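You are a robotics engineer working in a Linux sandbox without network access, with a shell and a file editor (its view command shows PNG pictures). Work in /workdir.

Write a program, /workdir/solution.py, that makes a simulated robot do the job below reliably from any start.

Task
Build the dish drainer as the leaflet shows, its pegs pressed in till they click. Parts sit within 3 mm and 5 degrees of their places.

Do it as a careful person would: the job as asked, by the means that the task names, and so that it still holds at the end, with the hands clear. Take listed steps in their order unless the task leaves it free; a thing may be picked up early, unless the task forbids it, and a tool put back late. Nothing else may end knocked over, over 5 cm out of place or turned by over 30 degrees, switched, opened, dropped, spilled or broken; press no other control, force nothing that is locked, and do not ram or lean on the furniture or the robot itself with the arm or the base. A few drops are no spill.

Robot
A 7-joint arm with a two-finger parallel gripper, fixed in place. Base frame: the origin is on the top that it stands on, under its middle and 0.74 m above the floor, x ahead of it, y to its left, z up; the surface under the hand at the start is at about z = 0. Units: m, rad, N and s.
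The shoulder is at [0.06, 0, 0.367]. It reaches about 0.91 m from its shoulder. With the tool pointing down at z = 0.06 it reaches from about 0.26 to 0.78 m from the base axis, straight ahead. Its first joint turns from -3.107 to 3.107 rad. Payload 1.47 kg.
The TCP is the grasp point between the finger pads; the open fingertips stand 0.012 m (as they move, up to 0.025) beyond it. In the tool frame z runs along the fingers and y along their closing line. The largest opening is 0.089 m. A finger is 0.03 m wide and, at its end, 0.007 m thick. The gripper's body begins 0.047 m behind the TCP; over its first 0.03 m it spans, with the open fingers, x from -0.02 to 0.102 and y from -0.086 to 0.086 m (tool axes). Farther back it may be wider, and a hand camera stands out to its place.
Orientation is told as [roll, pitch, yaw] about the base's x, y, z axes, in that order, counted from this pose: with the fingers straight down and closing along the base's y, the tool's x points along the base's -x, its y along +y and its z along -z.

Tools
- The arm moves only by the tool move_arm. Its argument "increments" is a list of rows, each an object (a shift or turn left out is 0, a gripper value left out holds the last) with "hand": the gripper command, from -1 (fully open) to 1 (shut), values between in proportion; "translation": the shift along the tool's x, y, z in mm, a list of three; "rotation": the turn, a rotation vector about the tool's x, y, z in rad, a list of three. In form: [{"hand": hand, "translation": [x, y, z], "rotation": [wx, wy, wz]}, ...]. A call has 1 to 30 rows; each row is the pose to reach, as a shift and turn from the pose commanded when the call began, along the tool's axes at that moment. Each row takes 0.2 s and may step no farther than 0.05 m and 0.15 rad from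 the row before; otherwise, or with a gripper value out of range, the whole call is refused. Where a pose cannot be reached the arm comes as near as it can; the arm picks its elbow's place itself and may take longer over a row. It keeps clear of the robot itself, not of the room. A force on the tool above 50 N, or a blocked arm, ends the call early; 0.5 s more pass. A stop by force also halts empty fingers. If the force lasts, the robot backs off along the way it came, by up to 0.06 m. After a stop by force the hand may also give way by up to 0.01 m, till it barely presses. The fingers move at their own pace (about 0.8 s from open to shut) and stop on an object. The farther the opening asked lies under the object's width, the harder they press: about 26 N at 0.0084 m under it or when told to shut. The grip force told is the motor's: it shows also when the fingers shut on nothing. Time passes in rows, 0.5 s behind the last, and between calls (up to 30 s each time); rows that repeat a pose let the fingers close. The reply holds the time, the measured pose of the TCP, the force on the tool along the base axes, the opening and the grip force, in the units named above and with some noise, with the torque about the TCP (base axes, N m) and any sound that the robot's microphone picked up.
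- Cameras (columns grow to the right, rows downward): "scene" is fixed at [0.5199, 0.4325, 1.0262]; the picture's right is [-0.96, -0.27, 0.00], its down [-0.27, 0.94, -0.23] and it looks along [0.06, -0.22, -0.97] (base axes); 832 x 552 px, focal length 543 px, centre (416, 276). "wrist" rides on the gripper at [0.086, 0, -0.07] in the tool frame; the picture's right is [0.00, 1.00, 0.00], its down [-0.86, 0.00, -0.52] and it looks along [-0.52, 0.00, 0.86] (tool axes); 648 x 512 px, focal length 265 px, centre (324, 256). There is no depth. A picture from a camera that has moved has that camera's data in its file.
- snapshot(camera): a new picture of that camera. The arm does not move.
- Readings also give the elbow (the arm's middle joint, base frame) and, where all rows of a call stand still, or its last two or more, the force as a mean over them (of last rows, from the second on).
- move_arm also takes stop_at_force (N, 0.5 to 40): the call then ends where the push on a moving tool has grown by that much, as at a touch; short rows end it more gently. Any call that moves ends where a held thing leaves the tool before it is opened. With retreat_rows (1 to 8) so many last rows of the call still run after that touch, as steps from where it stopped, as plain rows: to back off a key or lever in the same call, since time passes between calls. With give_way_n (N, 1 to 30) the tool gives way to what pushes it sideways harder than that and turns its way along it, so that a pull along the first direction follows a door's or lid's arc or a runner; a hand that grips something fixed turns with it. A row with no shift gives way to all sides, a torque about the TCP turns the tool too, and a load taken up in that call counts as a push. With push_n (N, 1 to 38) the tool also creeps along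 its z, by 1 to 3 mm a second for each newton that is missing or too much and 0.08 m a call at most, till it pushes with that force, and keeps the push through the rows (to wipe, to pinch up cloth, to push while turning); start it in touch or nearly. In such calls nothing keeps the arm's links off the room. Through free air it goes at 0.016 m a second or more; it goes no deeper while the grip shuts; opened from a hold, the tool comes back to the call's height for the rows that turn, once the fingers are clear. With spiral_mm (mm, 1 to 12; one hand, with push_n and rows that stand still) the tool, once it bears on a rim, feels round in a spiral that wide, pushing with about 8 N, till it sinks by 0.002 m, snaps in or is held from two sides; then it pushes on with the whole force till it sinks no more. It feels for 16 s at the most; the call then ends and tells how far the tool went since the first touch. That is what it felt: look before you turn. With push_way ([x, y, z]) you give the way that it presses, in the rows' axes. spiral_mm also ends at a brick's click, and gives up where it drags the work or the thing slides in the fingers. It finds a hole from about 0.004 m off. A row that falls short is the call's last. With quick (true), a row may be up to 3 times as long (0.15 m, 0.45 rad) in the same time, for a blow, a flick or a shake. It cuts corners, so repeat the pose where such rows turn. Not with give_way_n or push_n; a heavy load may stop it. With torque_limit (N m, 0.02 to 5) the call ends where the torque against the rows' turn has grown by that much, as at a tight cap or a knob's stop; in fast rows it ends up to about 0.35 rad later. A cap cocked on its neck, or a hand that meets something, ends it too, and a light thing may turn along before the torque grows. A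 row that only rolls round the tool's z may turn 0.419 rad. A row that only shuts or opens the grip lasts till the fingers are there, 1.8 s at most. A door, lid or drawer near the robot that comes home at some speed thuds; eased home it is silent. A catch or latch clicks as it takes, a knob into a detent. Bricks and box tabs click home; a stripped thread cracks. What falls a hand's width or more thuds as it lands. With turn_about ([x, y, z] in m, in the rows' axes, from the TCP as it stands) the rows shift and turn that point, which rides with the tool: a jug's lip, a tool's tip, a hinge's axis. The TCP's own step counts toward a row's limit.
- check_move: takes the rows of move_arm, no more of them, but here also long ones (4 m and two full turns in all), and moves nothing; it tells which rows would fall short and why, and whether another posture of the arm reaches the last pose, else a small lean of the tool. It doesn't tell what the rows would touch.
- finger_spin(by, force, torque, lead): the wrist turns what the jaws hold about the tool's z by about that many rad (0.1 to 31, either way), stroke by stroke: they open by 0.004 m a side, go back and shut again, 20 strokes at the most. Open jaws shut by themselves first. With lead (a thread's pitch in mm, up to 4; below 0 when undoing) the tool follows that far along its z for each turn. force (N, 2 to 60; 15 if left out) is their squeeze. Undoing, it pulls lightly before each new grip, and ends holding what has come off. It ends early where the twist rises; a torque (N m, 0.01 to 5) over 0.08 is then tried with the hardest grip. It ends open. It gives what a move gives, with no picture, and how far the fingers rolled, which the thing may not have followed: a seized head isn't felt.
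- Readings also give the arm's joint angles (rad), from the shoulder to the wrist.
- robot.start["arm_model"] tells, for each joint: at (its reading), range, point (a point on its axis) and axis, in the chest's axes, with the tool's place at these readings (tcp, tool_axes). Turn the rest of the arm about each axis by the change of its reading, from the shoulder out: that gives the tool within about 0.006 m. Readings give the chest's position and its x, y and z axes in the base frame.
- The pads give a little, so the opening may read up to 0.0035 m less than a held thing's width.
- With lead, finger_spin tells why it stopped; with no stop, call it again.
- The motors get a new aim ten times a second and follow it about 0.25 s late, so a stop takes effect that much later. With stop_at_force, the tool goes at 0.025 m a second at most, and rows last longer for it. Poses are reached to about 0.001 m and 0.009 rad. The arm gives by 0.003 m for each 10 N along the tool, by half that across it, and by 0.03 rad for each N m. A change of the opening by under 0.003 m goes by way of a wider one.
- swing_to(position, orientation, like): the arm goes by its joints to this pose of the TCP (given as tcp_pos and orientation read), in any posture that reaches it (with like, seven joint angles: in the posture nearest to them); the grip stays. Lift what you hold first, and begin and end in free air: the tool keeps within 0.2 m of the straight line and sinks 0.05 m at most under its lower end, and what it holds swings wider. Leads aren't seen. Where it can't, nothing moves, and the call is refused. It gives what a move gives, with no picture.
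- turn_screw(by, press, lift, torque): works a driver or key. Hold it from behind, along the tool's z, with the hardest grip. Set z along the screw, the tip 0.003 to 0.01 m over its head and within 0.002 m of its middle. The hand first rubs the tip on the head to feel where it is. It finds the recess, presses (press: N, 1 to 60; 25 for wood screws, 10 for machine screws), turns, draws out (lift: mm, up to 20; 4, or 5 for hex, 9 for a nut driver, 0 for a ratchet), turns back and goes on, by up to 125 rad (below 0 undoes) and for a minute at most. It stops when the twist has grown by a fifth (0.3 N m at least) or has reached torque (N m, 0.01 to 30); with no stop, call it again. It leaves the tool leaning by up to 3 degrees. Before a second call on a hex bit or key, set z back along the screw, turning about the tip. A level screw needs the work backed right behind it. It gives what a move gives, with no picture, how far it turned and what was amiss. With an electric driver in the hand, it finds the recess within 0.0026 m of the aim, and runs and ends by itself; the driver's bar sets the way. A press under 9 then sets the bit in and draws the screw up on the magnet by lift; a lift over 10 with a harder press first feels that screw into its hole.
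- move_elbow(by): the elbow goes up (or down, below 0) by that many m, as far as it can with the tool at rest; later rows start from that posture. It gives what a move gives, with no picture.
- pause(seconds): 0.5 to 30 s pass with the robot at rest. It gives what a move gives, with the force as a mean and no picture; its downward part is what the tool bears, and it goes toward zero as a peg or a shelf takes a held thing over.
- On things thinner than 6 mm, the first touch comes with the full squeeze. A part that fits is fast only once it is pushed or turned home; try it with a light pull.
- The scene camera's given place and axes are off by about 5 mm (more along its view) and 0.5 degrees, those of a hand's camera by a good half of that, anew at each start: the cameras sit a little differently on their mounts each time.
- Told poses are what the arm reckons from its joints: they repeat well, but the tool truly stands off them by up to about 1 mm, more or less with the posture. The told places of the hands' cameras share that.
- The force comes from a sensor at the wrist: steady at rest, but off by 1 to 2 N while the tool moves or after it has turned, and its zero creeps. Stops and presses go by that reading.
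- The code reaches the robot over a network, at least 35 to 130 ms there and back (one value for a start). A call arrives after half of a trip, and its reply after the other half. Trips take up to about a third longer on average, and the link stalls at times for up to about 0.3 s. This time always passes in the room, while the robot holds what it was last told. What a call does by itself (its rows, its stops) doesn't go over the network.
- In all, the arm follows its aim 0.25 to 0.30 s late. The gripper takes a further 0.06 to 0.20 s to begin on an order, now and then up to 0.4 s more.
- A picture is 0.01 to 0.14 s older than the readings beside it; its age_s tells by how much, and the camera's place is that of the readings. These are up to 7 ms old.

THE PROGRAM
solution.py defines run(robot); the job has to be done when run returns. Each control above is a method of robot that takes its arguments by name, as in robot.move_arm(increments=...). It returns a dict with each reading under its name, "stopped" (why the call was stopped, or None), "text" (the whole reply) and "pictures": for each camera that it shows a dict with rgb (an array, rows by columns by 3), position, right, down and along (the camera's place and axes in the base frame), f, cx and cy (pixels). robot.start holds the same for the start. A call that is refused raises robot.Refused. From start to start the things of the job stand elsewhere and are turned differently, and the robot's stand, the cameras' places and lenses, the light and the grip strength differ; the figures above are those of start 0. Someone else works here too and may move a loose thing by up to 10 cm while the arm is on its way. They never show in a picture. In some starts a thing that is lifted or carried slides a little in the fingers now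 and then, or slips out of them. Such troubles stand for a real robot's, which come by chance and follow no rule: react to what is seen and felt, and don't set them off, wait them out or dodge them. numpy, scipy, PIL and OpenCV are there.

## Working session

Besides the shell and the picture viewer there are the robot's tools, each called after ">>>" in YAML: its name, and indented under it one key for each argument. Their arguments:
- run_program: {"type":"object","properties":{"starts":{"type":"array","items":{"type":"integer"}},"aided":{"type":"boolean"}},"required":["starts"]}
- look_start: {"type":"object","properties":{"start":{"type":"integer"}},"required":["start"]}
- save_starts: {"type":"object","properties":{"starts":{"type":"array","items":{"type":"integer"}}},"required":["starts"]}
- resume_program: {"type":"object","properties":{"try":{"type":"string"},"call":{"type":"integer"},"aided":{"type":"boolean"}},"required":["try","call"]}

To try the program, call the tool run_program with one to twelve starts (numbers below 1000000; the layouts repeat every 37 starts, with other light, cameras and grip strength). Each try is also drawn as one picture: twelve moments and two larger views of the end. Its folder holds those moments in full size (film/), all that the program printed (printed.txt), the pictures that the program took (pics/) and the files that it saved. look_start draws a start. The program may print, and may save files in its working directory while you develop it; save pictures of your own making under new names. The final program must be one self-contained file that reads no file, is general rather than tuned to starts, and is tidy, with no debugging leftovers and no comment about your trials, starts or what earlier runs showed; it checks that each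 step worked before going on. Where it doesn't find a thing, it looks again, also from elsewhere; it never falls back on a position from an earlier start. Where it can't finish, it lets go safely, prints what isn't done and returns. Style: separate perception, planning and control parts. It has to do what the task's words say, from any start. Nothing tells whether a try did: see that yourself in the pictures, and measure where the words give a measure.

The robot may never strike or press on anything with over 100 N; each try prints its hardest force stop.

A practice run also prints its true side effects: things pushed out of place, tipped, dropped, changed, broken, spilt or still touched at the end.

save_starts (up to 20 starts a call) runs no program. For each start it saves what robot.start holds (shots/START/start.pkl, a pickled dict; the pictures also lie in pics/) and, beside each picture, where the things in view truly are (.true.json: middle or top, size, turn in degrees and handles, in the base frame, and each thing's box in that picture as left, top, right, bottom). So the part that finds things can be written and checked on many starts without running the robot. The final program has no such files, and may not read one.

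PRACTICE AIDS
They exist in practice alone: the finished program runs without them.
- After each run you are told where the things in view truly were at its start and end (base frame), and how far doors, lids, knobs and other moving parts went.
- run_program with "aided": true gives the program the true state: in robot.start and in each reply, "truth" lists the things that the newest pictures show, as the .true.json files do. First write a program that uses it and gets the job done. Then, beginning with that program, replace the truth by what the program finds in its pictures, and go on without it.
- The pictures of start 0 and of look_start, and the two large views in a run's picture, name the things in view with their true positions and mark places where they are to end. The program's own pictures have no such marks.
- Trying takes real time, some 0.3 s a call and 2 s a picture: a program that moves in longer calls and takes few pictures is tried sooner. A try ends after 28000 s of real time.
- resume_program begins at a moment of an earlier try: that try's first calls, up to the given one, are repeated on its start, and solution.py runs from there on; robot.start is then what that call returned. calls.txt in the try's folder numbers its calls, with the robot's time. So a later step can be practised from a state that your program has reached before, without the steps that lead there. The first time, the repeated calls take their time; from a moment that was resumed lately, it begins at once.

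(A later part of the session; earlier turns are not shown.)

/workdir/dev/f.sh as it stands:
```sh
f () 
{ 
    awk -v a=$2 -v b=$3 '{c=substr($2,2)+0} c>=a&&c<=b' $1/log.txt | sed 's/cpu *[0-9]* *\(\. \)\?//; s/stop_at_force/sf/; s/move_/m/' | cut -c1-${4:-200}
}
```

>>> resume_program:
  try: "022_start76"
  call: 244
  aided: true

```text
start 76: the program ran to its end; ended at 516 s after 80 calls; force stops 0; side effects: none; picture: runs/024_start76/film.png
truly, at the start (base frame, m): slotted rail middle [0.33, -0.02, 0.022], turned -90.0 degrees; slotted rail middle [0.494, 0.187, 0.014], turned 177.0 degrees; plate fin middle [0.87, -0.005, 0.048], turned -180.0 degrees; plate fin middle [0.836, -0.005, 0.048], turned -180.0 degrees; plate fin middle [0.802, -0.005, 0.048], turned -180.0 degrees; plate fin middle [0.768, -0.005, 0.048], turned -180.0 degrees; plate fin middle [0.734, -0.005, 0.048], turned -180.0 degrees; cutlery pot middle [0.269, -0.094, 0.056], turned 66.0 degrees; cup peg middle [0.43, 0.132, 0.054], turned -180.0 degrees; cup peg middle [0.372, 0.132, 0.054], turned -180.0 degrees; cup peg middle [0.314, 0.132, 0.054], turned -180.0 degrees; cup peg middle [0.256, 0.132, 0.054], turned -180.0 degrees; cup peg middle [0.198, 0.132, 0.054], turned -180.0 degrees; dish drainer leaflet middle [0.514, -0.286, 0.133], turned 175.0 degrees; drainer base middle [0.53, -0.02, 0.024], turned -180.0 degrees; grey work board middle [0.53, 0.015, 0.016], turned -180.0 degrees
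truly, at the end (base frame, m): slotted rail middle [0.571, -0.012, 0.037], turned 0.0 degrees; slotted rail middle [0.57, -0.092, 0.037], turned -180.0 degrees; plate fin middle [0.639, -0.052, 0.066], turned 180.0 degrees; plate fin middle [0.605, -0.052, 0.066], turned 180.0 degrees; plate fin middle [0.571, -0.052, 0.066], turned 180.0 degrees; plate fin middle [0.537, -0.051, 0.066], turned 180.0 degrees; plate fin middle [0.502, -0.052, 0.066], turned 180.0 degrees; cutlery pot middle [0.421, -0.06, 0.071], turned 81.0 degrees; cup peg middle [0.407, 0.103, 0.016], turned 111.0 degrees; cup peg middle [0.647, 0.054, 0.07], turned 150.0 degrees; cup peg middle [0.589, 0.054, 0.069], turned 148.0 degrees; cup peg middle [0.531, 0.054, 0.069], turned 149.0 degrees; cup peg middle [0.198, 0.132, 0.054], turned -180.0 degrees; grey work board middle [0.53, 0.015, 0.016], turned -180.0 degrees; drainer base middle [0.53, -0.02, 0.024], turned -180.0 degrees; dish drainer leaflet middle [0.514, -0.286, 0.133], turned 175.0 degrees
```

>>> resume_program:
  try: "022_start78"
  call: 199
  aided: true

```text
start 78: the program ran to its end; ended at 443 s after 78 calls; force stops 0; side effects: none; picture: runs/025_start78/film.png
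truly, at the start (base frame, m): slotted rail middle [0.33, 0.03, 0.022], turned -90.0 degrees; slotted rail middle [0.272, 0.03, 0.022], turned -90.0 degrees; plate fin middle [0.87, 0.045, 0.048], turned -180.0 degrees; plate fin middle [0.836, 0.045, 0.048], turned -180.0 degrees; plate fin middle [0.802, 0.045, 0.048], turned -180.0 degrees; plate fin middle [0.768, 0.045, 0.048], turned -180.0 degrees; plate fin middle [0.734, 0.045, 0.048], turned -180.0 degrees; cutlery pot middle [0.198, 0.005, 0.056], turned -180.0 degrees; cup peg middle [0.43, 0.182, 0.054], turned -180.0 degrees; cup peg middle [0.372, 0.182, 0.054], turned -180.0 degrees; cup peg middle [0.314, 0.182, 0.054], turned -180.0 degrees; cup peg middle [0.256, 0.182, 0.054], turned -180.0 degrees; cup peg middle [0.198, 0.182, 0.054], turned -180.0 degrees; drainer base middle [0.53, 0.03, 0.024], turned -180.0 degrees; grey work board middle [0.53, 0.065, 0.016], turned -180.0 degrees; dish drainer leaflet middle [0.454, -0.208, 0.133], turned -179.0 degrees
truly, at the end (base frame, m): slotted rail middle [0.57, -0.042, 0.037], turned -180.0 degrees; slotted rail middle [0.57, 0.038, 0.037], turned 0.0 degrees; plate fin middle [0.638, -0.001, 0.066], turned -180.0 degrees; plate fin middle [0.604, -0.001, 0.066], turned -180.0 degrees; plate fin middle [0.57, -0.001, 0.066], turned -180.0 degrees; plate fin middle [0.536, -0.001, 0.066], turned -180.0 degrees; plate fin middle [0.502, -0.001, 0.066], turned 180.0 degrees; cutlery pot middle [0.421, -0.011, 0.071], turned 135.0 degrees; cup peg middle [0.719, 0.167, 0.016], turned 89.0 degrees; cup peg middle [0.647, 0.104, 0.069], turned 164.0 degrees; cup peg middle [0.314, 0.182, 0.054], turned -180.0 degrees; cup peg middle [0.256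, 0.182, 0.054], turned -180.0 degrees; cup peg middle [0.198, 0.182, 0.054], turned -180.0 degrees; grey work board middle [0.53, 0.065, 0.016], turned -180.0 degrees; drainer base middle [0.53, 0.03, 0.024], turned 180.0 degrees; dish drainer leaflet middle [0.454, -0.208, 0.133], turned -179.0 degrees
```

>>> resume_program:
  try: "022_start79"
  call: 217
  aided: true

```text
start 79: the program ran to its end; ended at 475 s after 64 calls; force stops 0; side effects: none; picture: runs/026_start79/film.png
truly, at the start (base frame, m): slotted rail middle [0.33, 0.03, 0.022], turned -90.0 degrees; slotted rail middle [0.272, 0.03, 0.022], turned -90.0 degrees; plate fin middle [0.87, 0.045, 0.048], turned -180.0 degrees; plate fin middle [0.836, 0.045, 0.048], turned -180.0 degrees; plate fin middle [0.802, 0.045, 0.048], turned -180.0 degrees; plate fin middle [0.768, 0.045, 0.048], turned -180.0 degrees; plate fin middle [0.734, 0.045, 0.048], turned -180.0 degrees; cutlery pot middle [0.198, 0.005, 0.056], turned -180.0 degrees; cup peg middle [0.43, 0.182, 0.054], turned -180.0 degrees; cup peg middle [0.372, 0.182, 0.054], turned -180.0 degrees; cup peg middle [0.314, 0.182, 0.054], turned -180.0 degrees; cup peg middle [0.256, 0.182, 0.054], turned -180.0 degrees; cup peg middle [0.198, 0.182, 0.054], turned -180.0 degrees; grey work board middle [0.53, 0.065, 0.016], turned -180.0 degrees; drainer base middle [0.53, 0.03, 0.024], turned -180.0 degrees
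truly, at the end (base frame, m): slotted rail middle [0.57, -0.041, 0.037], turned 180.0 degrees; slotted rail middle [0.57, 0.039, 0.037], turned 0.0 degrees; plate fin middle [0.638, -0.001, 0.066], turned 180.0 degrees; plate fin middle [0.604, -0.001, 0.066], turned 180.0 degrees; plate fin middle [0.57, -0.001, 0.066], turned -180.0 degrees; plate fin middle [0.536, -0.001, 0.066], turned 180.0 degrees; plate fin middle [0.502, -0.001, 0.066], turned 180.0 degrees; cutlery pot middle [0.421, -0.009, 0.071], turned 135.0 degrees; cup peg middle [0.647, 0.104, 0.069], turned 117.0 degrees; grey work board middle [0.53, 0.065, 0.016], turned -180.0 degrees; drainer base middle [0.53, 0.03, 0.024], turned -180.0 degrees
```

```bash
cd /workdir/runs; . ../dev/f.sh; f 023_start77 22 42 170 | grep -v " 0\.[0-9][0-9] \[" | tail -22; echo;  f 026_start79 38 70 190 | grep -v " 0\.[0-9][0-9] \["; grep "PLAN\|PRINT" 025_start78/log.txt | cut -c1-200
```

```text
293.6 c25 m 2  [0.8476, 0.0447, 0.1228] F [-0.4, 0.3, 0.6] w 0.0275 0.0 q3 -0.01 lag [-0.4, -0.1, -0.7]
293.6 c26 REFIT e3 check_before_taking fin 0.67 d [0.2, -0.1, -0.3] [0.1, 0.0, 0.1] err [-0.1, -0.3, -0.7] tilt 0.2/0
295.0 c27 m 2  [0.8527, 0.0448, 0.1118] F [0.0, 0.3, 0.5] w 0.0275 0.1 q3 -0.01 lag [-0.3, 0.2, -0.4]
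296.8 c28 m 6 {'sf': 8} [0.8649, 0.0447, 0.0857] F [-0.2, -0.1, 0.1] w 0.0275 0.0 q3 -0.007 lag [-0.3, 0.2, 0.6]
297.9 c29 m 1  [0.8642, 0.0448, 0.0854] F [-1.9, 0.0, 0.5] w 0.0147 5.9 q3 -0.007 lag [-1.0, 0.3, 0.3]
298.9 c30 m 2 {'sf': 8} [0.8638, 0.0447, 0.0933] F [-2.0, -0.2, -1.2] w 0.0147 5.0 q3 -0.005 lag [-1.4, 0.2, -0.8]
301.5 c31 m 7 {'sf': 12} [0.8371, 0.0444, 0.1133] F [-0.2, 0.1, -0.3] w 0.0061 5.9 q3 -0.007 lag [-0.4, -0.0, 0.2]
304.8 c32 m 12  [0.6379, -0.0012, 0.1472] F [-0.3, -0.3, 0.0] w 0.0061 19.8 q3 0.007 lag [0.3, -0.1, 0.3]
304.8 c33 HELD e4 fin 0.61 d [-1.0, 0.1, -20.4] err [0.9, -1.1, -0.6] tilt 1.4/2
304.8 c33 REFIT e5 follow_board base 0.56 d [0.3, -0.3, -0.1] [0.0, 0.0, 0.0] err [-0.1, -0.3, -1.5] tilt 0.0/0
306.0 c34 m 1  [0.6377, -0.0009, 0.1468] F [-0.1, 0.2, -0.3] w 0.0061 19.9 q3 0.003 lag [0.3, 0.6, -0.4]
307.5 c35 m 5 {'sf': 8} [0.6385, -0.0011, 0.1412] F [0.5, 0.3, -0.8] w 0.0061 19.6 q3 0.003 stopped in row 5: FORCE lag [1.1, 0.4, 0.0]
308.9 c36 m 4 {'sf': 13} [0.6381, -0.0022, 0.1275] F [-0.6, -0.5, 3.1] w 0.0061 19.1 q3 0.007 lag [0.7, -0.7, 2.2]
308.9 c36 INSERT True fin [0.9, -0.7, 1.2] 
309.9 c37 m 1  [0.6374, -0.0018, 0.1252] F [-0.3, -0.4, 0.2] w 0.0179 0.0 q3 0.007 lag [-0.0, -0.3, -0.1]
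311.1 c38 m 3  [0.6369, -0.0019, 0.1679] F [0.0, 0.0, 0.1] w 0.0179 0.0 q3 0.012 lag [0.6, -0.5, 0.7]
312.1 c39 m 1  [0.6363, -0.0013, 0.1825] F [-0.1, -0.5, -0.2] w 0.0179 0.0 q3 0.014 lag [-0.0, 0.1, 0.3]
313.2 c40 swing 0  [0.6865, -0.0019, 0.1819] F [0.2, -0.2, 0.2] w 0.0179 0.1 q3 0.017 lag [0.2, 0.0, -0.3]
313.2 c41 REFIT e6 follow_board base 0.64 d [0.4, -0.0, 0.1] [0.0, 0.0, 0.0] err [0.3, -0.3, -1.3] tilt 0.0/0
313.2 c41 REFIT e7 check_seated fin 0.76 d [-0.0, -0.6, -0.2] [0.4, -0.3, -0.7] err [0.2, -1.0, -0.7] tilt 0.5/0
313.2 c41 SEATED
313.2 c41 END

408.8 c38 m 1  [0.7096, -0.0189, 0.3021] F [-0.1, -0.2, 0.0] w 0.089 0.0 q3 0.003 lag [-0.2, 0.7, 0.2]
408.8 c39 FOUND e2 {}
408.8 c39 PLAN e3 peg [465.0, 226.0, 13.0] hold [-23.0, 0.0, 82.0] depth 20 cant 0 open 30 pick (273, [-38.0, -2.0]) place (150, [-30.0, -52.0]) 
438.2 c40 m 1  [0.7096, -0.019, 0.302] F [0.2, 0.2, 0.1] w 0.0301 0.1 q3 0.003 lag [-0.2, 0.6, 0.1]
441.7 c41 swing 0  [0.462, 0.2898, 0.302] F [0.2, 0.2, 0.0] w 0.0301 0.0 q3 0.0 lag [0.3, 0.4, 0.1]
444.4 c42 m 7  [0.4621, 0.2904, 0.0616] F [0.1, 0.1, 0.0] w 0.0301 0.1 q3 0.003 lag [0.4, 1.0, 0.7]
445.2 c43 m 1  [0.4621, 0.2903, 0.0615] F [0.1, 0.2, -0.1] w 0.0301 0.0 q3 0.003 lag [0.4, 0.9, 0.6]
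445.2 c44 REFIT e4 check_before_taking peg 0.65 d [-0.4, 0.2, 0.4] [0.2, 0.2, 0.0] err [-0.8, -0.1, -0.5] tilt 98.3/99
446.4 c45 m 2  [0.4616, 0.2824, 0.0526] F [0.2, 0.4, -0.1] w 0.0301 0.1 q3 0.0 lag [-0.2, -0.1, 1.0]
448.2 c46 m 6 {'sf': 8} [0.463, 0.2665, 0.031] F [0.1, -0.2, -0.1] w 0.0301 0.0 q3 -0.01 lag [0.3, 0.1, 0.8]
449.3 c47 m 1 {'sf': 4} [0.4629, 0.2664, 0.0287] F [-0.1, 0.0, 0.5] w 0.0301 0.1 q3 -0.01 stopped in row 1: FORCE lag [0.2, -0.0, 0.0]
450.1 c48 m 1  [0.4628, 0.2663, 0.03] F [0.1, 0.0, 0.0] w 0.0301 0.1 q3 -0.01 lag [0.1, -0.1, 0.6]
451.3 c49 m 1  [0.4628, 0.2663, 0.0298] F [-0.1, 0.0, 0.0] w 0.0157 27.7 q3 -0.01 lag [0.1, -0.1, 0.4]
453.1 c50 m 6 {'sf': 12} [0.4627, 0.2664, 0.0577] F [0.1, -0.1, -0.3] w 0.0157 28.1 q3 -0.005 lag [0.0, -0.0, 0.3]
460.2 c51 m 30  [0.6028, 0.1377, 0.1451] F [0.4, -0.5, -0.1] w 0.0157 28.1 q3 -0.869 lag [0.3, 0.0, -0.0]
462.0 c52 m 6  [0.6269, 0.116, 0.1468] F [0.3, -0.4, 0.1] w 0.0157 28.0 q3 -1.037 lag [0.3, 0.5, 0.6]
462.0 c53 HELD e5 peg 0.55 d [-0.7, 0.7, 0.3] err [-0.7, 0.4, -0.5] tilt 0.6/1
462.0 c53 REFIT e6 follow_board base 0.60 d [0.4, 0.5, 0.1] [0.0, 0.0, 0.0] err [0.2, 0.9, -2.0] tilt 0.0/0
463.2 c54 m 1  [0.6277, 0.116, 0.1466] F [0.1, -0.4, 0.0] w 0.0157 28.1 q3 -1.04 lag [0.2, 0.7, -0.2]
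464.0 c55 m 1  [0.6275, 0.1146, 0.1464] F [0.0, -0.7, 0.1] w 0.0157 28.0 q3 -1.042 lag [0.2, -0.0, -0.4]
466.7 c56 m 9 {'sf': 8} [0.6289, 0.1141, 0.1096] F [0.4, -0.8, 0.4] w 0.0157 28.3 q3 -0.984 stopped in row 9: FORCE lag [1.6, -0.5, 0.0]
467.7 c57 m 2 {'sf': 13} [0.6276, 0.1153, 0.1094] F [0.3, -2.0, 8.0] w 0.0157 27.9 q3 -0.981 lag [2.2, -1.0, 5.7]
468.7 c58 m 2 {'sf': 20} [0.6293, 0.1149, 0.1046] F [-1.3, -1.2, 17.0] w 0.0157 27.6 q3 -0.972 heard: snap lag [4.0, -1.5, 10.6]
468.7 c58 INSERT True peg [2.4, -0.8, 0.1] clicked
469.5 c59 m 1  [0.6287, 0.1148, 0.1048] F [0.2, -0.5, -1.0] w 0.0157 27.5 q3 -0.974 lag [-0.6, -0.1, -0.3]
470.5 c60 m 1  [0.6287, 0.1148, 0.1058] F [0.1, -0.1, -0.1] w 0.0275 0.0 q3 -0.974 lag [-0.6, -0.1, 0.7]
471.8 c61 m 3  [0.6004, 0.1318, 0.1238] F [-0.1, 0.0, -0.1] w 0.0275 0.1 q3 -0.988 lag [-0.0, 0.1, 0.6]
472.7 c62 m 1  [0.6001, 0.1324, 0.1384] F [0.0, -0.2, 0.0] w 0.0275 0.0 q3 -1.005 lag [-0.3, 0.7, 0.2]
475.2 c63 swing 0  [0.625, 0.1745, 0.138] F [0.0, 0.0, 0.1] w 0.0275 0.1 q3 -0.251 lag [-0.7, -0.3, -0.2]
475.2 c64 REFIT e7 follow_board base 0.65 d [-0.1, 0.4, -0.0] [0.0, 0.0, 0.0] err [0.1, 1.3, -2.0] tilt 0.0/0
475.2 c64 REFIT e8 check_seated peg 0.57 d [0.5, 0.0, 1.1] [-0.3, 0.4, 0.0] err [-0.5, 1.4, -0.2] tilt 0.5/1
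475.2 c64 SEATED
475.2 c64 END
332.5 c21 cpu 28 PLAN e2 peg [553.0, 84.0, 39.0] hold [-20.0, -5.0, 20.0] depth 26 cant 0 open 21 pick (212, [-6.0, -18.0]) place (180, [0.0, 0.0]) STOPOVER [235.0, 138.0, -7.5] [0.0, -90.0, 0.0]
409.6 c57 cpu 34 PLAN e6 peg [372.0, 182.0, 53.0] hold [0.0, 0.0, 85.0] depth 44 cant 0 open 32 pick (210, [0.0, 0.0]) place (195, [0.0, 0.0]) 
```

```bash
cd /workdir; ls; ls src dev runs | head -150; wc -l src/*
```

```text
dev
pics
runs
shots
solution.py
src
start0
dev:
__pycache__
bm.py
build.py
dv.py
exp1.py
exp2.py
f.sh
hooks.py
hooks_inj.py
hooks_res.py
hooks_stop.py
inject.py
kin.py
lib0.py
mk.sh
mkres.py
mkstop.sh
mont.py
pl.py
py
slips.py
sm.py
sol.py
t.py
t1.py
t_find.py
t_hand.py
vis.py

runs:
003_start0
004_start0
005_start0
006_start0
007_start1
007_start10
007_start11
007_start12
007_start13
007_start14
007_start16
007_start3
007_start4
007_start5
007_start8
007_start9
008_start15
008_start2
008_start20
008_start24
008_start27
008_start28
008_start43
008_start7
009_start0
010_start0
010_start1
010_start12
010_start2
010_start22
010_start24
010_start27
010_start3
010_start5
010_start6
010_start7
010_start8
011_start37
011_start38
011_start40
011_start41
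011_start42
011_start45
011_start46
011_start47
011_start48
011_start49
011_start57
011_start59
012_start37
012_start38
012_start40
012_start41
012_start42
012_start45
012_start46
012_start47
012_start48
012_start49
012_start50
012_start51
013_start37
013_start42
013_start47
013_start48
013_start49
013_start51
013_start57
013_start59
014_start22
014_start3
014_start42
014_start47
014_start48
014_start51
014_start6
014_start8
015_start0
015_start1
015_start10
015_start12
015_start13
015_start4
015_start5
015_start9
016_start8
017_start8
018_start5
019_start5
020_start60
020_start61
020_start62
020_start63
020_start64
020_start65
020_start66
020_start67
021_start68
021_start69
021_start70
021_start71
021_start72
021_start73
022_start74
022_start75
022_start76
022_start77
022_start78
022_start79
023_start77
024_start76
025_start78
026_start79

src:
00_head.py
10_kit.py
15_hand.py
20_vision.py
  110 src/00_head.py
  243 src/10_kit.py
   27 src/15_hand.py
  213 src/20_vision.py
  174 src/25_search.py
  262 src/28_scene.py
  437 src/40_plan.py
  162 src/60_control.py
  356 src/80_job.py
 1984 total
```

```bash
cd /workdir; cat dev/build.py; cat dev/hooks.py; cat dev/mk.sh; cat src/00_head* src/10_kit* src/15_hand*
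```

```text
import glob,sys
def source(): return ''.join(open(f).read() for f in sorted(glob.glob('/workdir/src/*.py'))).rstrip()+'\n'
if __name__=='__main__':
    s=source(); open('/workdir/dev/sol.py','w').write(s)
    if len(sys.argv)>1:
        open('/workdir/solution.py','w').write(s if sys.argv[1]=='final' else s+'\n\n'+open('/workdir/dev/'+sys.argv[1]).read())
# ---------------------------------------------------------------- development hooks
import sys as _sys, time as _time, pickle as _pickle, traceback as _tb, builtins as _bi
_L=open('log.txt','w'); _T0=_time.process_time(); _S={'truth':[],'n':0,'t':0,'calls':0}
_NM={'rail':'slotted rail','fin':'plate fin','pot':'cutlery pot','peg':'cup peg','base':'drainer base'}
def _log(*a): _bi.print('%5.1f c%d cpu%3.0f'%(_S['t'],_S['calls'],_time.process_time()-_T0),*a,file=_L,flush=True)
def print(*a): _log('PRINT',*a)
def _p(T): return '%s %s'%(np.round(T[:3,3]*1000,1).tolist(),np.round(rotvec_of(T[:3,:3])/DEG,1).tolist())
def _err(b):
    c=[t for t in _S['truth'] if t['name']==_NM.get(b.shape.name)]
    if not c: return ''
    t=min(c,key=lambda t:np.linalg.norm(b.middle-t['centre']))
    return 'err %s tilt %.1f/%s'%(np.round((b.middle-t['centre'])*1000,1).tolist(),math.degrees(math.acos(min(1,b.pose[2,2]))),t['tilt'])
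class _Robot:
    def __init__(s,r): s.r=r; s.start=r.start; s.Refused=r.Refused
    def __getattr__(s,n):
        def f(**k):
            r=getattr(s.r,n)(**k); _S['calls']+=1
            if r.get('truth'): _S['truth']=r['truth']
            if 't' in r and r['t'] is not None: _S['t']=r['t']
            if n=='snapshot': _S['n']+=1; _S['pic']=r['pictures']
            elif n!='check_move':
                ex=[l.replace('the force on the tool changed by as much as was asked','FORCE').split('; the commanded')[0][:150] for l in r['text'].split('\n') if not l.startswith(('t:','tcp_pos','orient','ft_','wrist_t','width','gripper_f','joint','elbow','chest','mean')) and l]
                _log('   .',n[:5],len(k.get('increments',[])),{a:b for a,b in k.items() if a in('stop_at_force','push_n','spiral_mm','give_way_n')} or '',r['tcp_pos'],'F',r['ft_force'],'w',r['width'],r['gripper_force'],'q3',r['joint angles'][2],*ex)
            return r
        return f
_views=[]; _RAW=open('raw.bin','wb')
def _stash(a): o=_RAW.tell(); _RAW.write(np.ascontiguousarray(a,np.uint8).tobytes()); _RAW.flush(); return (o,a.shape)
def _wrap(owner,name,after,before=None):
    f=owner[name] if isinstance(owner,dict) else getattr(owner,name)
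    def g(*a,**k):
        if before: before(*a,**k)
        r=f(*a,**k)
        if after: after(r,*a,**k)
        return r
    if isinstance(owner,dict): owner[name]=g
    else: setattr(owner,name,g)
def _onlook(v,arm,m):
    v.n=len(_views); _views.append(dict(pic=dict(_S['pic']['wrist'],rgb=_stash(_S['pic']['wrist']['rgb'])),tool=v.tool,w=arm.opening,truth=_S['truth'],call=_S['calls']))
_wrap(Arm,'look',_onlook)
_events=[]
def _state(sc): return dict(mount=sc.mount.error,bodies=[(b.shape.name,b.pose) for b in sc.others() if b is not None])
def _pre_refit(b,views,others,*a,**k): _S['pre']=b.pose
def _onrefit(r,b,views,others,leeway,*a,**k):
    d=inverse(_S['pre'])@b.pose
    if _sys._getframe(2).f_code.co_name in('refit_held','<listcomp>') or (b.shape is BASE and _S.get('lastbase')==_S['calls']): return
    if b.shape is BASE: _S['lastbase']=_S['calls']
    _events.append(('refit',[v.n for v in views],b.shape.name,_S['pre'],b.pose,[(o.shape.name,o.pose) for o in others],views[0].mount.error,leeway))
    _log('REFIT e%d'%(len(_events)-1),_sys._getframe(3).f_code.co_name,b.shape.name,'%.2f'%r,'d',np.round((b.middle-apply(_S['pre'],b.shape.middle))*1000,1).tolist(),np.round(rotvec_of(d[:3,:3])/DEG,1).tolist(),_err(b))
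_wrap(globals(),'refit',_onrefit,_pre_refit)
_wrap(Scene,'calibrate',lambda r,s,*a:_log('CALIB',r,_p(s.base.pose),'mount',_p(s.mount.error)))
def _onfind(r,s,views,*a,**k):
    _events.append(('find',[v.n for v in views],_state(s)))
    _log('FOUND e%d'%(len(_events)-1),{sh.name:s.missing(sh) for sh in STEPS if s.missing(sh)})
    key=[(id(b),b.pose.tobytes()) for b in s.parts]
    if key!=_S.get('key'):
        al={(t['name'],tuple(t['centre'])):t for v in views for t in _views[v.n]['truth']}; keep=_S['truth']; _S['truth']=list(al.values())
        for b in s.parts: _log('     ',b.shape.name,'%.2f'%likeness(b,views,s.others(b)),np.round(b.middle*1000).tolist(),_err(b))
        _S['truth']=keep
    _S['key']=key
_wrap(Scene,'find_parts',_onfind)
def _onplan(r,pl,shape):
    if isinstance(r,Drag): return _log('PLAN e%d DRAG'%(len(_events)-1),r.part.shape.name,np.round(r.part.middle*1000).tolist(),_p(r.poses[0]),'to',np.round(r.poses[-1][:3,3]*1000).tolist())
    part=r.part; g=r.grasp; yl=lambda T:(lambda y,l:(round(y/DEG),np.round(l[:2]/DEG).tolist()))(*pl.kinematics.yaw_and_lean(T))
    _log('PLAN e%d'%(len(_events)-1),part.shape.name,np.round(part.middle*1000).tolist(),'hold',np.round(g.hold[:3,3]*1000).tolist(),'depth %.0f cant %.0f open %.0f'%(g.depth/MM,g.cant/DEG,g.opening/MM),'pick',yl(part.pose@g.entry),'place',yl(r.goal@g.hold),'' if r.seat in SEATS else 'STOPOVER %s'%_p(r.seat.pose))
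_wrap(Planner,'next_plan',_onplan,lambda pl,shape:_events.append(('plan',_state(pl.scene))))
def _oninspect(r,b):
    out=[]
    for s in SEATS:
        for p in b.scene.parts:
            if b.scene.sits_in(p,s,0.02,0.3):
                o,a=misfit(p,b.scene.seat_pose(s)); out.append('%s%s/%.1f'%(p.shape.name,np.round(o*1000,1).tolist(),a/DEG))
    _log('INSPECT',*out)
_wrap(Observer,'inspect',_oninspect)
_wrap(Handler,'insert',lambda r,b,p,*a,**k:_log('INSERT',r,p.part.shape.name,np.round(misfit(p.part,b.scene.seat_pose(p.seat))[0]*1000,1).tolist(),'clicked' if b.arm.clicked else ''))
def _onhand(r,part,view,others,*a):
    _events.append(('refit',[view.n],part.shape.name,_S['preh'],part.pose,[(o.shape.name,o.pose) for o in others],view.mount.error,None))
    _log('HELD e%d'%(len(_events)-1),part.shape.name,'%.2f'%likeness(part,[view],others),'d',np.round((part.middle-apply(_S['preh'],part.shape.middle))*1000,1).tolist(),_err(part))
_wrap(globals(),'refit_held',_onhand,lambda part,*a:_S.update(preh=part.pose))
_wrap(Scene,'follow_board',lambda r,s,*a:(not r or np.linalg.norm(s.base.middle-_S['preb'])>0.002) and _log('BOARD',r,np.round((s.base.middle-_S['preb'])*1000,1).tolist(),_err(s.base)),lambda s,*a:_S.update(preb=s.base.middle))
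def _onobs(v,o):
    if o.scene.base is None: return
    for t in _S['truth']:
        c=[b for b in o.scene.others() if _NM.get(b.shape.name)==t['name']]
        if c and t['name']!='drainer base' and not o.arm.part:
            d=min(np.linalg.norm(b.middle-t['centre']) for b in c); k=(t['name'],tuple(t['centre']))
            if d>0.009 and k not in _S: _S[k]=1; _log('TRUTH elsewhere',t['name'],t['centre'],t['yaw'],t['tilt'])
_wrap(Observer,'look',_onobs)
def _onsend(r,arm,poses,**k):
    _L.seek(_L.tell()-1); _L.write(' lag %s\n'%np.round((arm.pose-arm.aim)[:3,3]*1000,1).tolist())
_wrap(Arm,'_send',_onsend)
_wrap(Arm,'swing',_onsend)
_run=run
def run(robot):
    try: _run(_Robot(robot))
    except Exception: _log(_tb.format_exc()); _bi.print(_tb.format_exc()[-600:])
    finally: _log('END'); _pickle.dump((_views,_events,{k:v for k,v in robot.start.items() if k!='pictures'}),open('dump.pkl','wb'))
#!/bin/sh
# mk.sh MAX SEED EARLY POOL
cd /workdir/dev; (cat hooks.py; echo "INJ_MAX=$1; INJ_SEED=$2; INJ_EARLY=$3; INJ_POOL=$4"; cat inject.py) > hooks_inj.py; ./py build.py hooks_inj.py; ./py -c "import ast;ast.parse(open('/workdir/solution.py').read())"
"""Builds the dish drainer: rails on their studs, fins in the slots, pot in its ring, pegs clicked home.

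The file has five parts: geometry, the kit (shapes and seats of the parts), perception (fits
those shapes to pictures of the wrist camera), planning (grasps and paths) and control.
"""
import contextlib
import functools
import heapq
import itertools
import math

import cv2
import numpy as np
from scipy.spatial.transform import Rotation

# ======================================================================================
# Geometry: poses are 4 x 4 matrices, lengths are in m
# ======================================================================================

MM = 0.001
DEG = math.pi / 180
X, Y, Z = np.eye(3)
FINGERS_DOWN = np.diag([-1.0, 1.0, -1.0])


def unit(v):
    return v / np.maximum(np.linalg.norm(v, axis=-1, keepdims=True), 1e-12)


def turn(rotvec):
    return Rotation.from_rotvec(rotvec).as_matrix()


def rotvec_of(rotation):
    return Rotation.from_matrix(rotation).as_rotvec()


def turn_between(a, b):
    """The smallest rotation that takes direction a to direction b."""
    axis = np.cross(a, b)
    return turn(unit(axis) * math.atan2(np.linalg.norm(axis), np.dot(a, b)))


def angle_between(a, b):
    return math.atan2(np.linalg.norm(np.cross(a, b)), np.dot(a, b))


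def frame(position=(0, 0, 0), rotation=np.eye(3)):
    pose = np.eye(4)
    pose[:3, :3], pose[:3, 3] = rotation, position
    return pose


def squared_up(pose):
    """The pose with the rounding errors taken out of its rotation."""
    return frame(pose[:3, 3], Rotation.from_matrix(pose[:3, :3]).as_matrix())


def inverse(pose):
    return frame(-pose[:3, :3].T @ pose[:3, 3], pose[:3, :3].T)


def apply(pose, points):
    return np.asarray(points) @ pose[:3, :3].T + pose[:3, 3]


def shifted(pose, offset):
    return frame(pose[:3, 3] + offset, pose[:3, :3])


def turned(pose, rotation, pivot):
    return frame(pivot + rotation @ (pose[:3, 3] - pivot), rotation @ pose[:3, :3])


def box(x, y, z):
    """A box as its lower and upper corner, from three ranges in mm."""
    return np.sort(np.array([x, y, z], float), axis=1).T * MM


def box_distance(boxes, points):
    """Signed distance of each point from the nearest box."""
    out = np.maximum(boxes[:, None, 0] - points, points - boxes[:, None, 1])
    return (np.linalg.norm(np.maximum(out, 0), axis=2) + np.minimum(out.max(axis=2), 0)).min(axis=0)


def box_corners(boxes):
    return np.array([corner for low, high in boxes for corner in itertools.product(*zip(low, high))])


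def box_skin(boxes, spacing):
    """Points on the surfaces of boxes."""
    skins = []
    for low, high in boxes:
        counts = np.ceil((high - low) / spacing).astype(int)
        index = np.indices(counts + 1).reshape(3, -1).T
        index = index[((index == 0) | (index == counts)).any(axis=1)]
        skins.append(low + index / counts * (high - low))
    return np.concatenate(skins)


def boxes_block(boxes, eye, points, shrink):
    """Tells for each point whether a box, made smaller by shrink, stands between it and the eye."""
    span = points - eye
    span = np.where(np.abs(span) < 1e-9, 1e-9, span)
    low = (boxes[:, None, 0] + shrink - eye) / span
    high = (boxes[:, None, 1] - shrink - eye) / span
    enter, leave = np.minimum(low, high).max(axis=2), np.maximum(low, high).min(axis=2)
    return ((enter < leave) & (enter < 1) & (leave > 0)).any(axis=0)


# ======================================================================================
# The kit: shapes (given in mm, z up as assembled) and where each part belongs on the base
# ======================================================================================

EDGE_SPACING = 4.0


def edge_rows(points, along, face_a, face_b, radius=0.0):
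    """Edge samples: place, direction, the normals of the two faces, radius of a round side."""
    columns = [np.broadcast_to(c, points.shape) for c in (points * MM, along, face_a, face_b)]
    return np.column_stack(columns + [np.full(len(points), radius * MM)])


def line_edge(start, end, face_a, face_b, radius=0.0):
    start, end = np.array(start, float), np.array(end, float)
    count = round(np.linalg.norm(end - start) / EDGE_SPACING)
    share = (np.arange(count)[:, None] + 0.5) / max(count, 1)
    return edge_rows(start + share * (end - start), unit(end - start), face_a, face_b, radius)


def circle_edge(x, y, z, radius, face=Z, wall=False):
    """A circle on a face; with wall it also shows from the side, as the rim of a cylinder."""
    count = max(12, round(2 * math.pi * radius / EDGE_SPACING))
    angles = np.arange(count) * 2 * math.pi / count
    out = np.column_stack([np.cos(angles), np.sin(angles), np.zeros(count)])
    return edge_rows(np.array([x, y, z]) + radius * out, np.cross(Z, out), face, out if wall else face)


def round_sides(x, y, low, high, radius):
    """The two outlines of an upright cylinder, which move round it with the eye."""
    return np.vstack([line_edge((x, y, low), (x, y, high), 0 * Z, 0 * Z, r) for r in (radius, -radius)])


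def prism_edges(outline, u, v, low, high):
    """Edges of an anticlockwise outline in the plane (u, v), drawn out along u x v."""
    w = np.cross(u, v)
    corners = np.array(outline, float) @ np.array([u, v])
    ahead = np.roll(corners, -1, axis=0)
    walls = np.cross(unit(ahead - corners), w)
    rows = []
    for i, (start, end) in enumerate(zip(corners, ahead)):
        rows += [line_edge(start + h * w, end + h * w, side * w, walls[i]) for h, side in ((low, -1), (high, 1))]
        if np.cross(walls[i - 1], walls[i]) @ w > 0.5:
            rows.append(line_edge(start + low * w, start + high * w, walls[i - 1], walls[i]))
    return np.vstack(rows)


def arc(x, y, radius, first, last):
    steps = max(2, round(radius * abs(last - first) * DEG / EDGE_SPACING))
    return [(x + radius * math.cos(a), y + radius * math.sin(a)) for a in np.linspace(first, last, steps + 1) * DEG]


def round_boxes(x, y, low, high, radius):
    """Three crossed boxes that fill a cylinder."""
    return [box((x - a * radius, x + a * radius), (y - b * radius, y + b * radius), (low, high))
            for a, b in ((0.96, 0.3), (0.71, 0.71), (0.3, 0.96))]


class Shape:
    """What a thing looks like (edges, coloured spots) and what room it takes (boxes).

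    The first spot is the one that searches go by; rests are the ways in which it can lie;
    small boxes can be bumped into but hide nothing.
    """

    def __init__(self, name, boxes, edges=(), spots=(), symmetry=1, rests=(), small=()):
        self.name, self.symmetry = name, symmetry
        self.boxes = np.array(boxes)
        self.skin = box_skin([*boxes, *small], 5 * MM)
        self.bounds = np.array([[self.skin.min(axis=0), self.skin.max(axis=0)]])
        self.middle = self.bounds[0].mean(axis=0)
        self.edges = np.vstack(edges) if len(edges) else None
        self.spots = np.array([spot[1:] for spot in spots], float).reshape(-1, 3) * MM
        self.colours = np.array([spot[0] for spot in spots], int)
        self.rests = [turn(rotvec) for rotvec in rests]


TEAL, WOOD, WHITE = range(3)
ROUND = 0
UPRIGHT = 0 * Z

BOARD_THICKNESS = 8 * MM
BOARD_SPAN = (-115 * MM, 165 * MM)
BASE_THICKNESS = 15
SOCKETS = [(x, 74) for x in (116, 58, 0, -58, -116)]
SOCKET_HEIGHT = 16
RING = (-110, -40)
RING_HEIGHT = 10
RAIL_ROWS = (-71, 9)
RAIL_MIDDLE = 40
STUD_OFFSET = 92
STUD_HEIGHT = 12
SLOTS = (-68, -34, 0, 34, 68)
SLOT_FLOOR = 12


def base_shape():
    outline = [point for quarter, (x, y) in enumerate(((1, 1), (-1, 1), (-1, -1), (1, -1)))
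               for point in arc(148.6 * x, 98.7 * y, 3, 90 * quarter, 90 * quarter + 90)]
    edges = [prism_edges(outline, X, Y, -BASE_THICKNESS, -1.2), circle_edge(*RING, RING_HEIGHT, 33.9),
             circle_edge(*RING, RING_HEIGHT - 2, 29.6)]
    boxes = [box((-152, 152), (-102, 102), (-BASE_THICKNESS, -0.6))]
    for x, y in SOCKETS:
        edges += [circle_edge(x, y, SOCKET_HEIGHT, 11.9), circle_edge(x, y, SOCKET_HEIGHT - 1.3, 7.3)]
        boxes += round_boxes(x, y, -2, SOCKET_HEIGHT - 1.3, 12)
    small = [box((x - 3, x + 3), (y - 3, y + 3), (0, RING_HEIGHT)) for x, y in arc(*RING, 32, 0, 360)[::2]]
    small += [box((x - 4, x + 4), (y - 4, y + 4), (0, STUD_HEIGHT)) for y in RAIL_ROWS
              for x in (RAIL_MIDDLE - STUD_OFFSET, RAIL_MIDDLE + STUD_OFFSET)]
    spots = [(WHITE, x, y, 0) for x in (0, -70, 70, -140, 140) for y in (0, -45, 45, -93, 95)]
    return Shape("base", boxes, edges, spots, rests=[UPRIGHT], small=small)


def rail_shape():
    outline = [(-104, 0), (104, 0), (104, 12), (82.8, 12), (82.8, 28)]
    for x in SLOTS[::-1]:
        outline += [(x + 5, 28), (x + 3.2, 26.2), (x + 3.2, 12), (x - 3.2, 12), (x - 3.2, 26.2), (x - 5, 28)]
    outline += [(-82.8, 28), (-82.8, 12), (-104, 12)]
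    edges = [prism_edges(outline, X, Z, -11, 11)]
    edges += [circle_edge(x, 0, z, 4.4, face) for x in (-STUD_OFFSET, STUD_OFFSET) for z, face in ((12, Z), (0, -Z))]
    walls = [-82.8] + [x + side for x in SLOTS for side in (-3.4, 3.4)] + [82.8]
    boxes = [box((-104, 104), (-11, 11), (0, 12))] + [box(walls[i:i + 2], (-11, 11), (10, 28)) for i in range(0, 12, 2)]
    spots = [(WOOD, x, 0, 7) for x in (0, -51, 51, -100, 100)] + [(WOOD, x, 0, 21) for x in (-77, -51, -17, 17, 51, 77)]
    return Shape("rail", boxes, edges, spots, 2, [UPRIGHT, X * 90 * DEG, X * 180 * DEG])


def fin_shape():
    outline = [(-62, 0), (-28.3, 0), (-28.3, -5), (-25.3, -8), (25.3, -8), (28.3, -5), (28.3, 0), (62, 0)]
    outline += arc(46, 53.5, 16, 0, 90) + arc(-32, 39.5, 30, 90, 180)
    boxes = [box((-3, 3), span, heights) for span, heights in
             (((-62, 62), (0, 44)), ((-54, 60), (0, 60)), ((-37, 49), (0, 69.5)), ((-28, 28), (-8, 2)))]
    spots = [(TEAL, 0, y, z) for y in (0, -23, 25, -46, 51) for z in (42, 22, 60)]
    return Shape("fin", boxes, [prism_edges(outline, Y, Z, -2.9, 2.9)], spots, 1, [UPRIGHT, Y * 90 * DEG, -Y * 90 * DEG])


def pot_shape():
    edges = [circle_edge(0, 0, 95, 29, wall=True), circle_edge(0, 0, 95, 26), circle_edge(0, 0, 0, 29, -Z, wall=True),
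             round_sides(0, 0, 0, 95, 29.1)]
    spots = [(TEAL, x, y, z) for x, y in ((0, 0), (22, 0), (0, 22), (-22, 0), (0, -22)) for z in (48, 15, 82)]
    return Shape("pot", round_boxes(0, 0, 0, 95, 29), edges, spots, ROUND, [UPRIGHT, X * 90 * DEG])


def peg_shape():
    edges = [round_sides(0, 0, 2, 75, 6.9), round_sides(0, 0, 75, 88, 7.8), circle_edge(0, 0, 92, 3.9, wall=True),
             circle_edge(0, 0, 88, 7.8, wall=True), circle_edge(0, 0, 75, 7.8, -Z, wall=True), circle_edge(0, 0, 1, 6.5, -Z, wall=True)]
    spots = [(TEAL, 0, 0, z) for z in (84, 86, 88)] + [(WOOD, 0, 0, z) for z in (25, 52)]
    boxes = round_boxes(0, 0, 0, 75, 7) + round_boxes(0, 0, 75, 90, 7.8)
    return Shape("peg", boxes, edges, spots, ROUND, [UPRIGHT, X * 90 * DEG])


BASE, RAIL, FIN, POT, PEG = base_shape(), rail_shape(), fin_shape(), pot_shape(), peg_shape()


COMB_HEIGHT = 15
COMB = Shape("comb", [box((-13, 13), (side * 33, side * 51), (-9, COMB_HEIGHT)) for side in (-1, 1)])
PEG_HOLDER = Shape("peg holder", round_boxes(0, 0, 0, 14, 12))
HOLDERS = {FIN: COMB, PEG: PEG_HOLDER}
STEPS = {RAIL: 2, FIN: 5, POT: 1, PEG: 5}


class Seat:
    """A part's place in the base's frame; entry is how far above it the part first meets its guide."""

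    def __init__(self, shape, place, entry, rotation=np.eye(3)):
        self.shape, self.pose, self.entry = shape, frame(np.array(place) * MM, rotation), entry * MM


SEATS = ([Seat(RAIL, (RAIL_MIDDLE, y, 0), STUD_HEIGHT) for y in RAIL_ROWS]
         + [Seat(FIN, (RAIL_MIDDLE + x, sum(RAIL_ROWS) / 2, SLOT_FLOOR), 16) for x in SLOTS]
         + [Seat(POT, (*RING, 0), RING_HEIGHT)]
         + [Seat(PEG, (x, y, 0.5), SOCKET_HEIGHT) for x, y in SOCKETS])


def on_board(shape, x, y, rotation):
    """A place on the bare board beside the base, for a part that is turned in a given way."""
    middle, lowest = rotation @ shape.middle / MM, (shape.skin @ rotation[2]).min() / MM
    return Seat(shape, (x - middle[0], y - middle[1], -BASE_THICKNESS - lowest), 0, rotation)


def on_comb(slot, tilt, face):
    """A fin lying across a slot of the comb with its top edge towards the base, the other edge raised by tilt."""
    inward = slot[:3, 0] * -np.sign(slot[:3, 0] @ slot[:3, 3])
    top = inward * math.cos(tilt) - Z * math.sin(tilt)
    normal = face * (Z * math.cos(tilt) + inward * math.sin(tilt))
    rotation = np.column_stack([normal, np.cross(top, normal), top])
    place = slot[:3, 3] - rotation @ FIN.middle * [1, 1, 0] + Z * (COMB_HEIGHT * MM - (FIN.skin @ rotation[2]).min())
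    return Seat(FIN, place / MM, 0, rotation)


# Places on the board for a part that no single grip takes to its seat, best first.
# A rail is left leaning past its balance, so that it settles on the next of its sides.
STOPOVERS = {
    RAIL: [on_board(RAIL, x, 135, turn(X * tilt * DEG)) for tilt in (35, 130, 90) for x in (60, 140)],
    FIN: [on_board(FIN, x, 145, turn(Z * spin * DEG) @ turn(Y * roll * DEG))
          for x in (200, 140) for spin in (90, -90) for roll in (90, -90)],
    POT: [on_board(POT, 190, 138, rotation) for rotation in (np.eye(3), turn(-Y * 90 * DEG))],
    PEG: [on_board(PEG, 190, 138, turn(-Y * 90 * DEG))]}


class Body:
    """A shape at a pose in the robot's base frame."""

    def __init__(self, shape, pose):
        self.shape, self.pose = shape, pose

    @property
    def middle(self):
        return apply(self.pose, self.shape.middle)

    def skin(self):
        return apply(self.pose, self.shape.skin)

    def distance(self, points):
        return box_distance(self.shape.boxes, apply(inverse(self.pose), points))

    def hides(self, eye, points, shrink):
        back = inverse(self.pose)
        eye, points = apply(back, eye), apply(back, points)
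        hidden = boxes_block(self.shape.bounds, eye, points, min(shrink, 0))
        if hidden.any():
            hidden[hidden] = boxes_block(self.shape.boxes, eye, points[hidden], shrink)
        return hidden

    def overlaps(self, other):
        return (other.distance(self.skin()) < 0.5 * MM).mean() > 0.25


def nearest_twin(shape, pose, like):
    """Of the poses in which a shape looks just as in this one, the one turned most like another."""
    own = pose[:3, :3].T @ like[:3, :3]
    spin = math.atan2(own[1, 0] - own[0, 1], own[0, 0] + own[1, 1])
    if shape.symmetry != ROUND:
        sector = 2 * math.pi / shape.symmetry
        spin = round(spin / sector) * sector
    return pose @ frame(rotation=turn(Z * spin))


def misfit(body, pose):
    """How far a body is off a pose: the shift of its middle in that pose's axes, and the angle."""
    off = inverse(nearest_twin(body.shape, pose, body.pose)) @ body.pose
    shift = pose[:3, :3].T @ (body.middle - apply(pose, body.shape.middle))
    return shift, np.linalg.norm(rotvec_of(off[:3, :3]))


FULL_OPENING = 0.0888


def fingertip_reach(opening):
    """How far the fingertips stand beyond the TCP; they swing forward as they close."""
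    return math.sqrt(0.055 ** 2 - (opening / 2 - 0.009) ** 2) - 0.030


def finger_boxes(opening):
    """Pads, fingers and links in the tool frame."""
    half, tip = opening / 2 / MM, fingertip_reach(opening) / MM
    boxes = []
    for side in (-1, 1):
        boxes += [box((-16, 16), (side * half, side * (half + 7.5)), (tip - 11, tip)),
                  box((-16, 16), (side * half, side * (half + 12.5)), (tip - 45, tip - 10)),
                  box((-14, 14), (side * (half + 2), side * (half + 22)), (tip - 58, tip - 40)),
                  box((-9, 9), (side * (half + 2), side * (half + 36)), (-47, tip - 54)),
                  box((-9, 9), (side * half, side * (54 + 0.72 * half)), (-60, -37))]
    return boxes


HOUSING = [box((-23, 23), (-55, 55), (-65, -47)), box((-38, 38), (-55, 55), (-160, -62)),
           box((-56, -30), (-19, 19), (-126, -87)), box((76, 112), (-16, 16), (-104, -64)),
           box((30, 105), (-14, 14), (-150, -90))]
WRIST = [box((-48, 48), (-48, 48), (-300, -160))]
```

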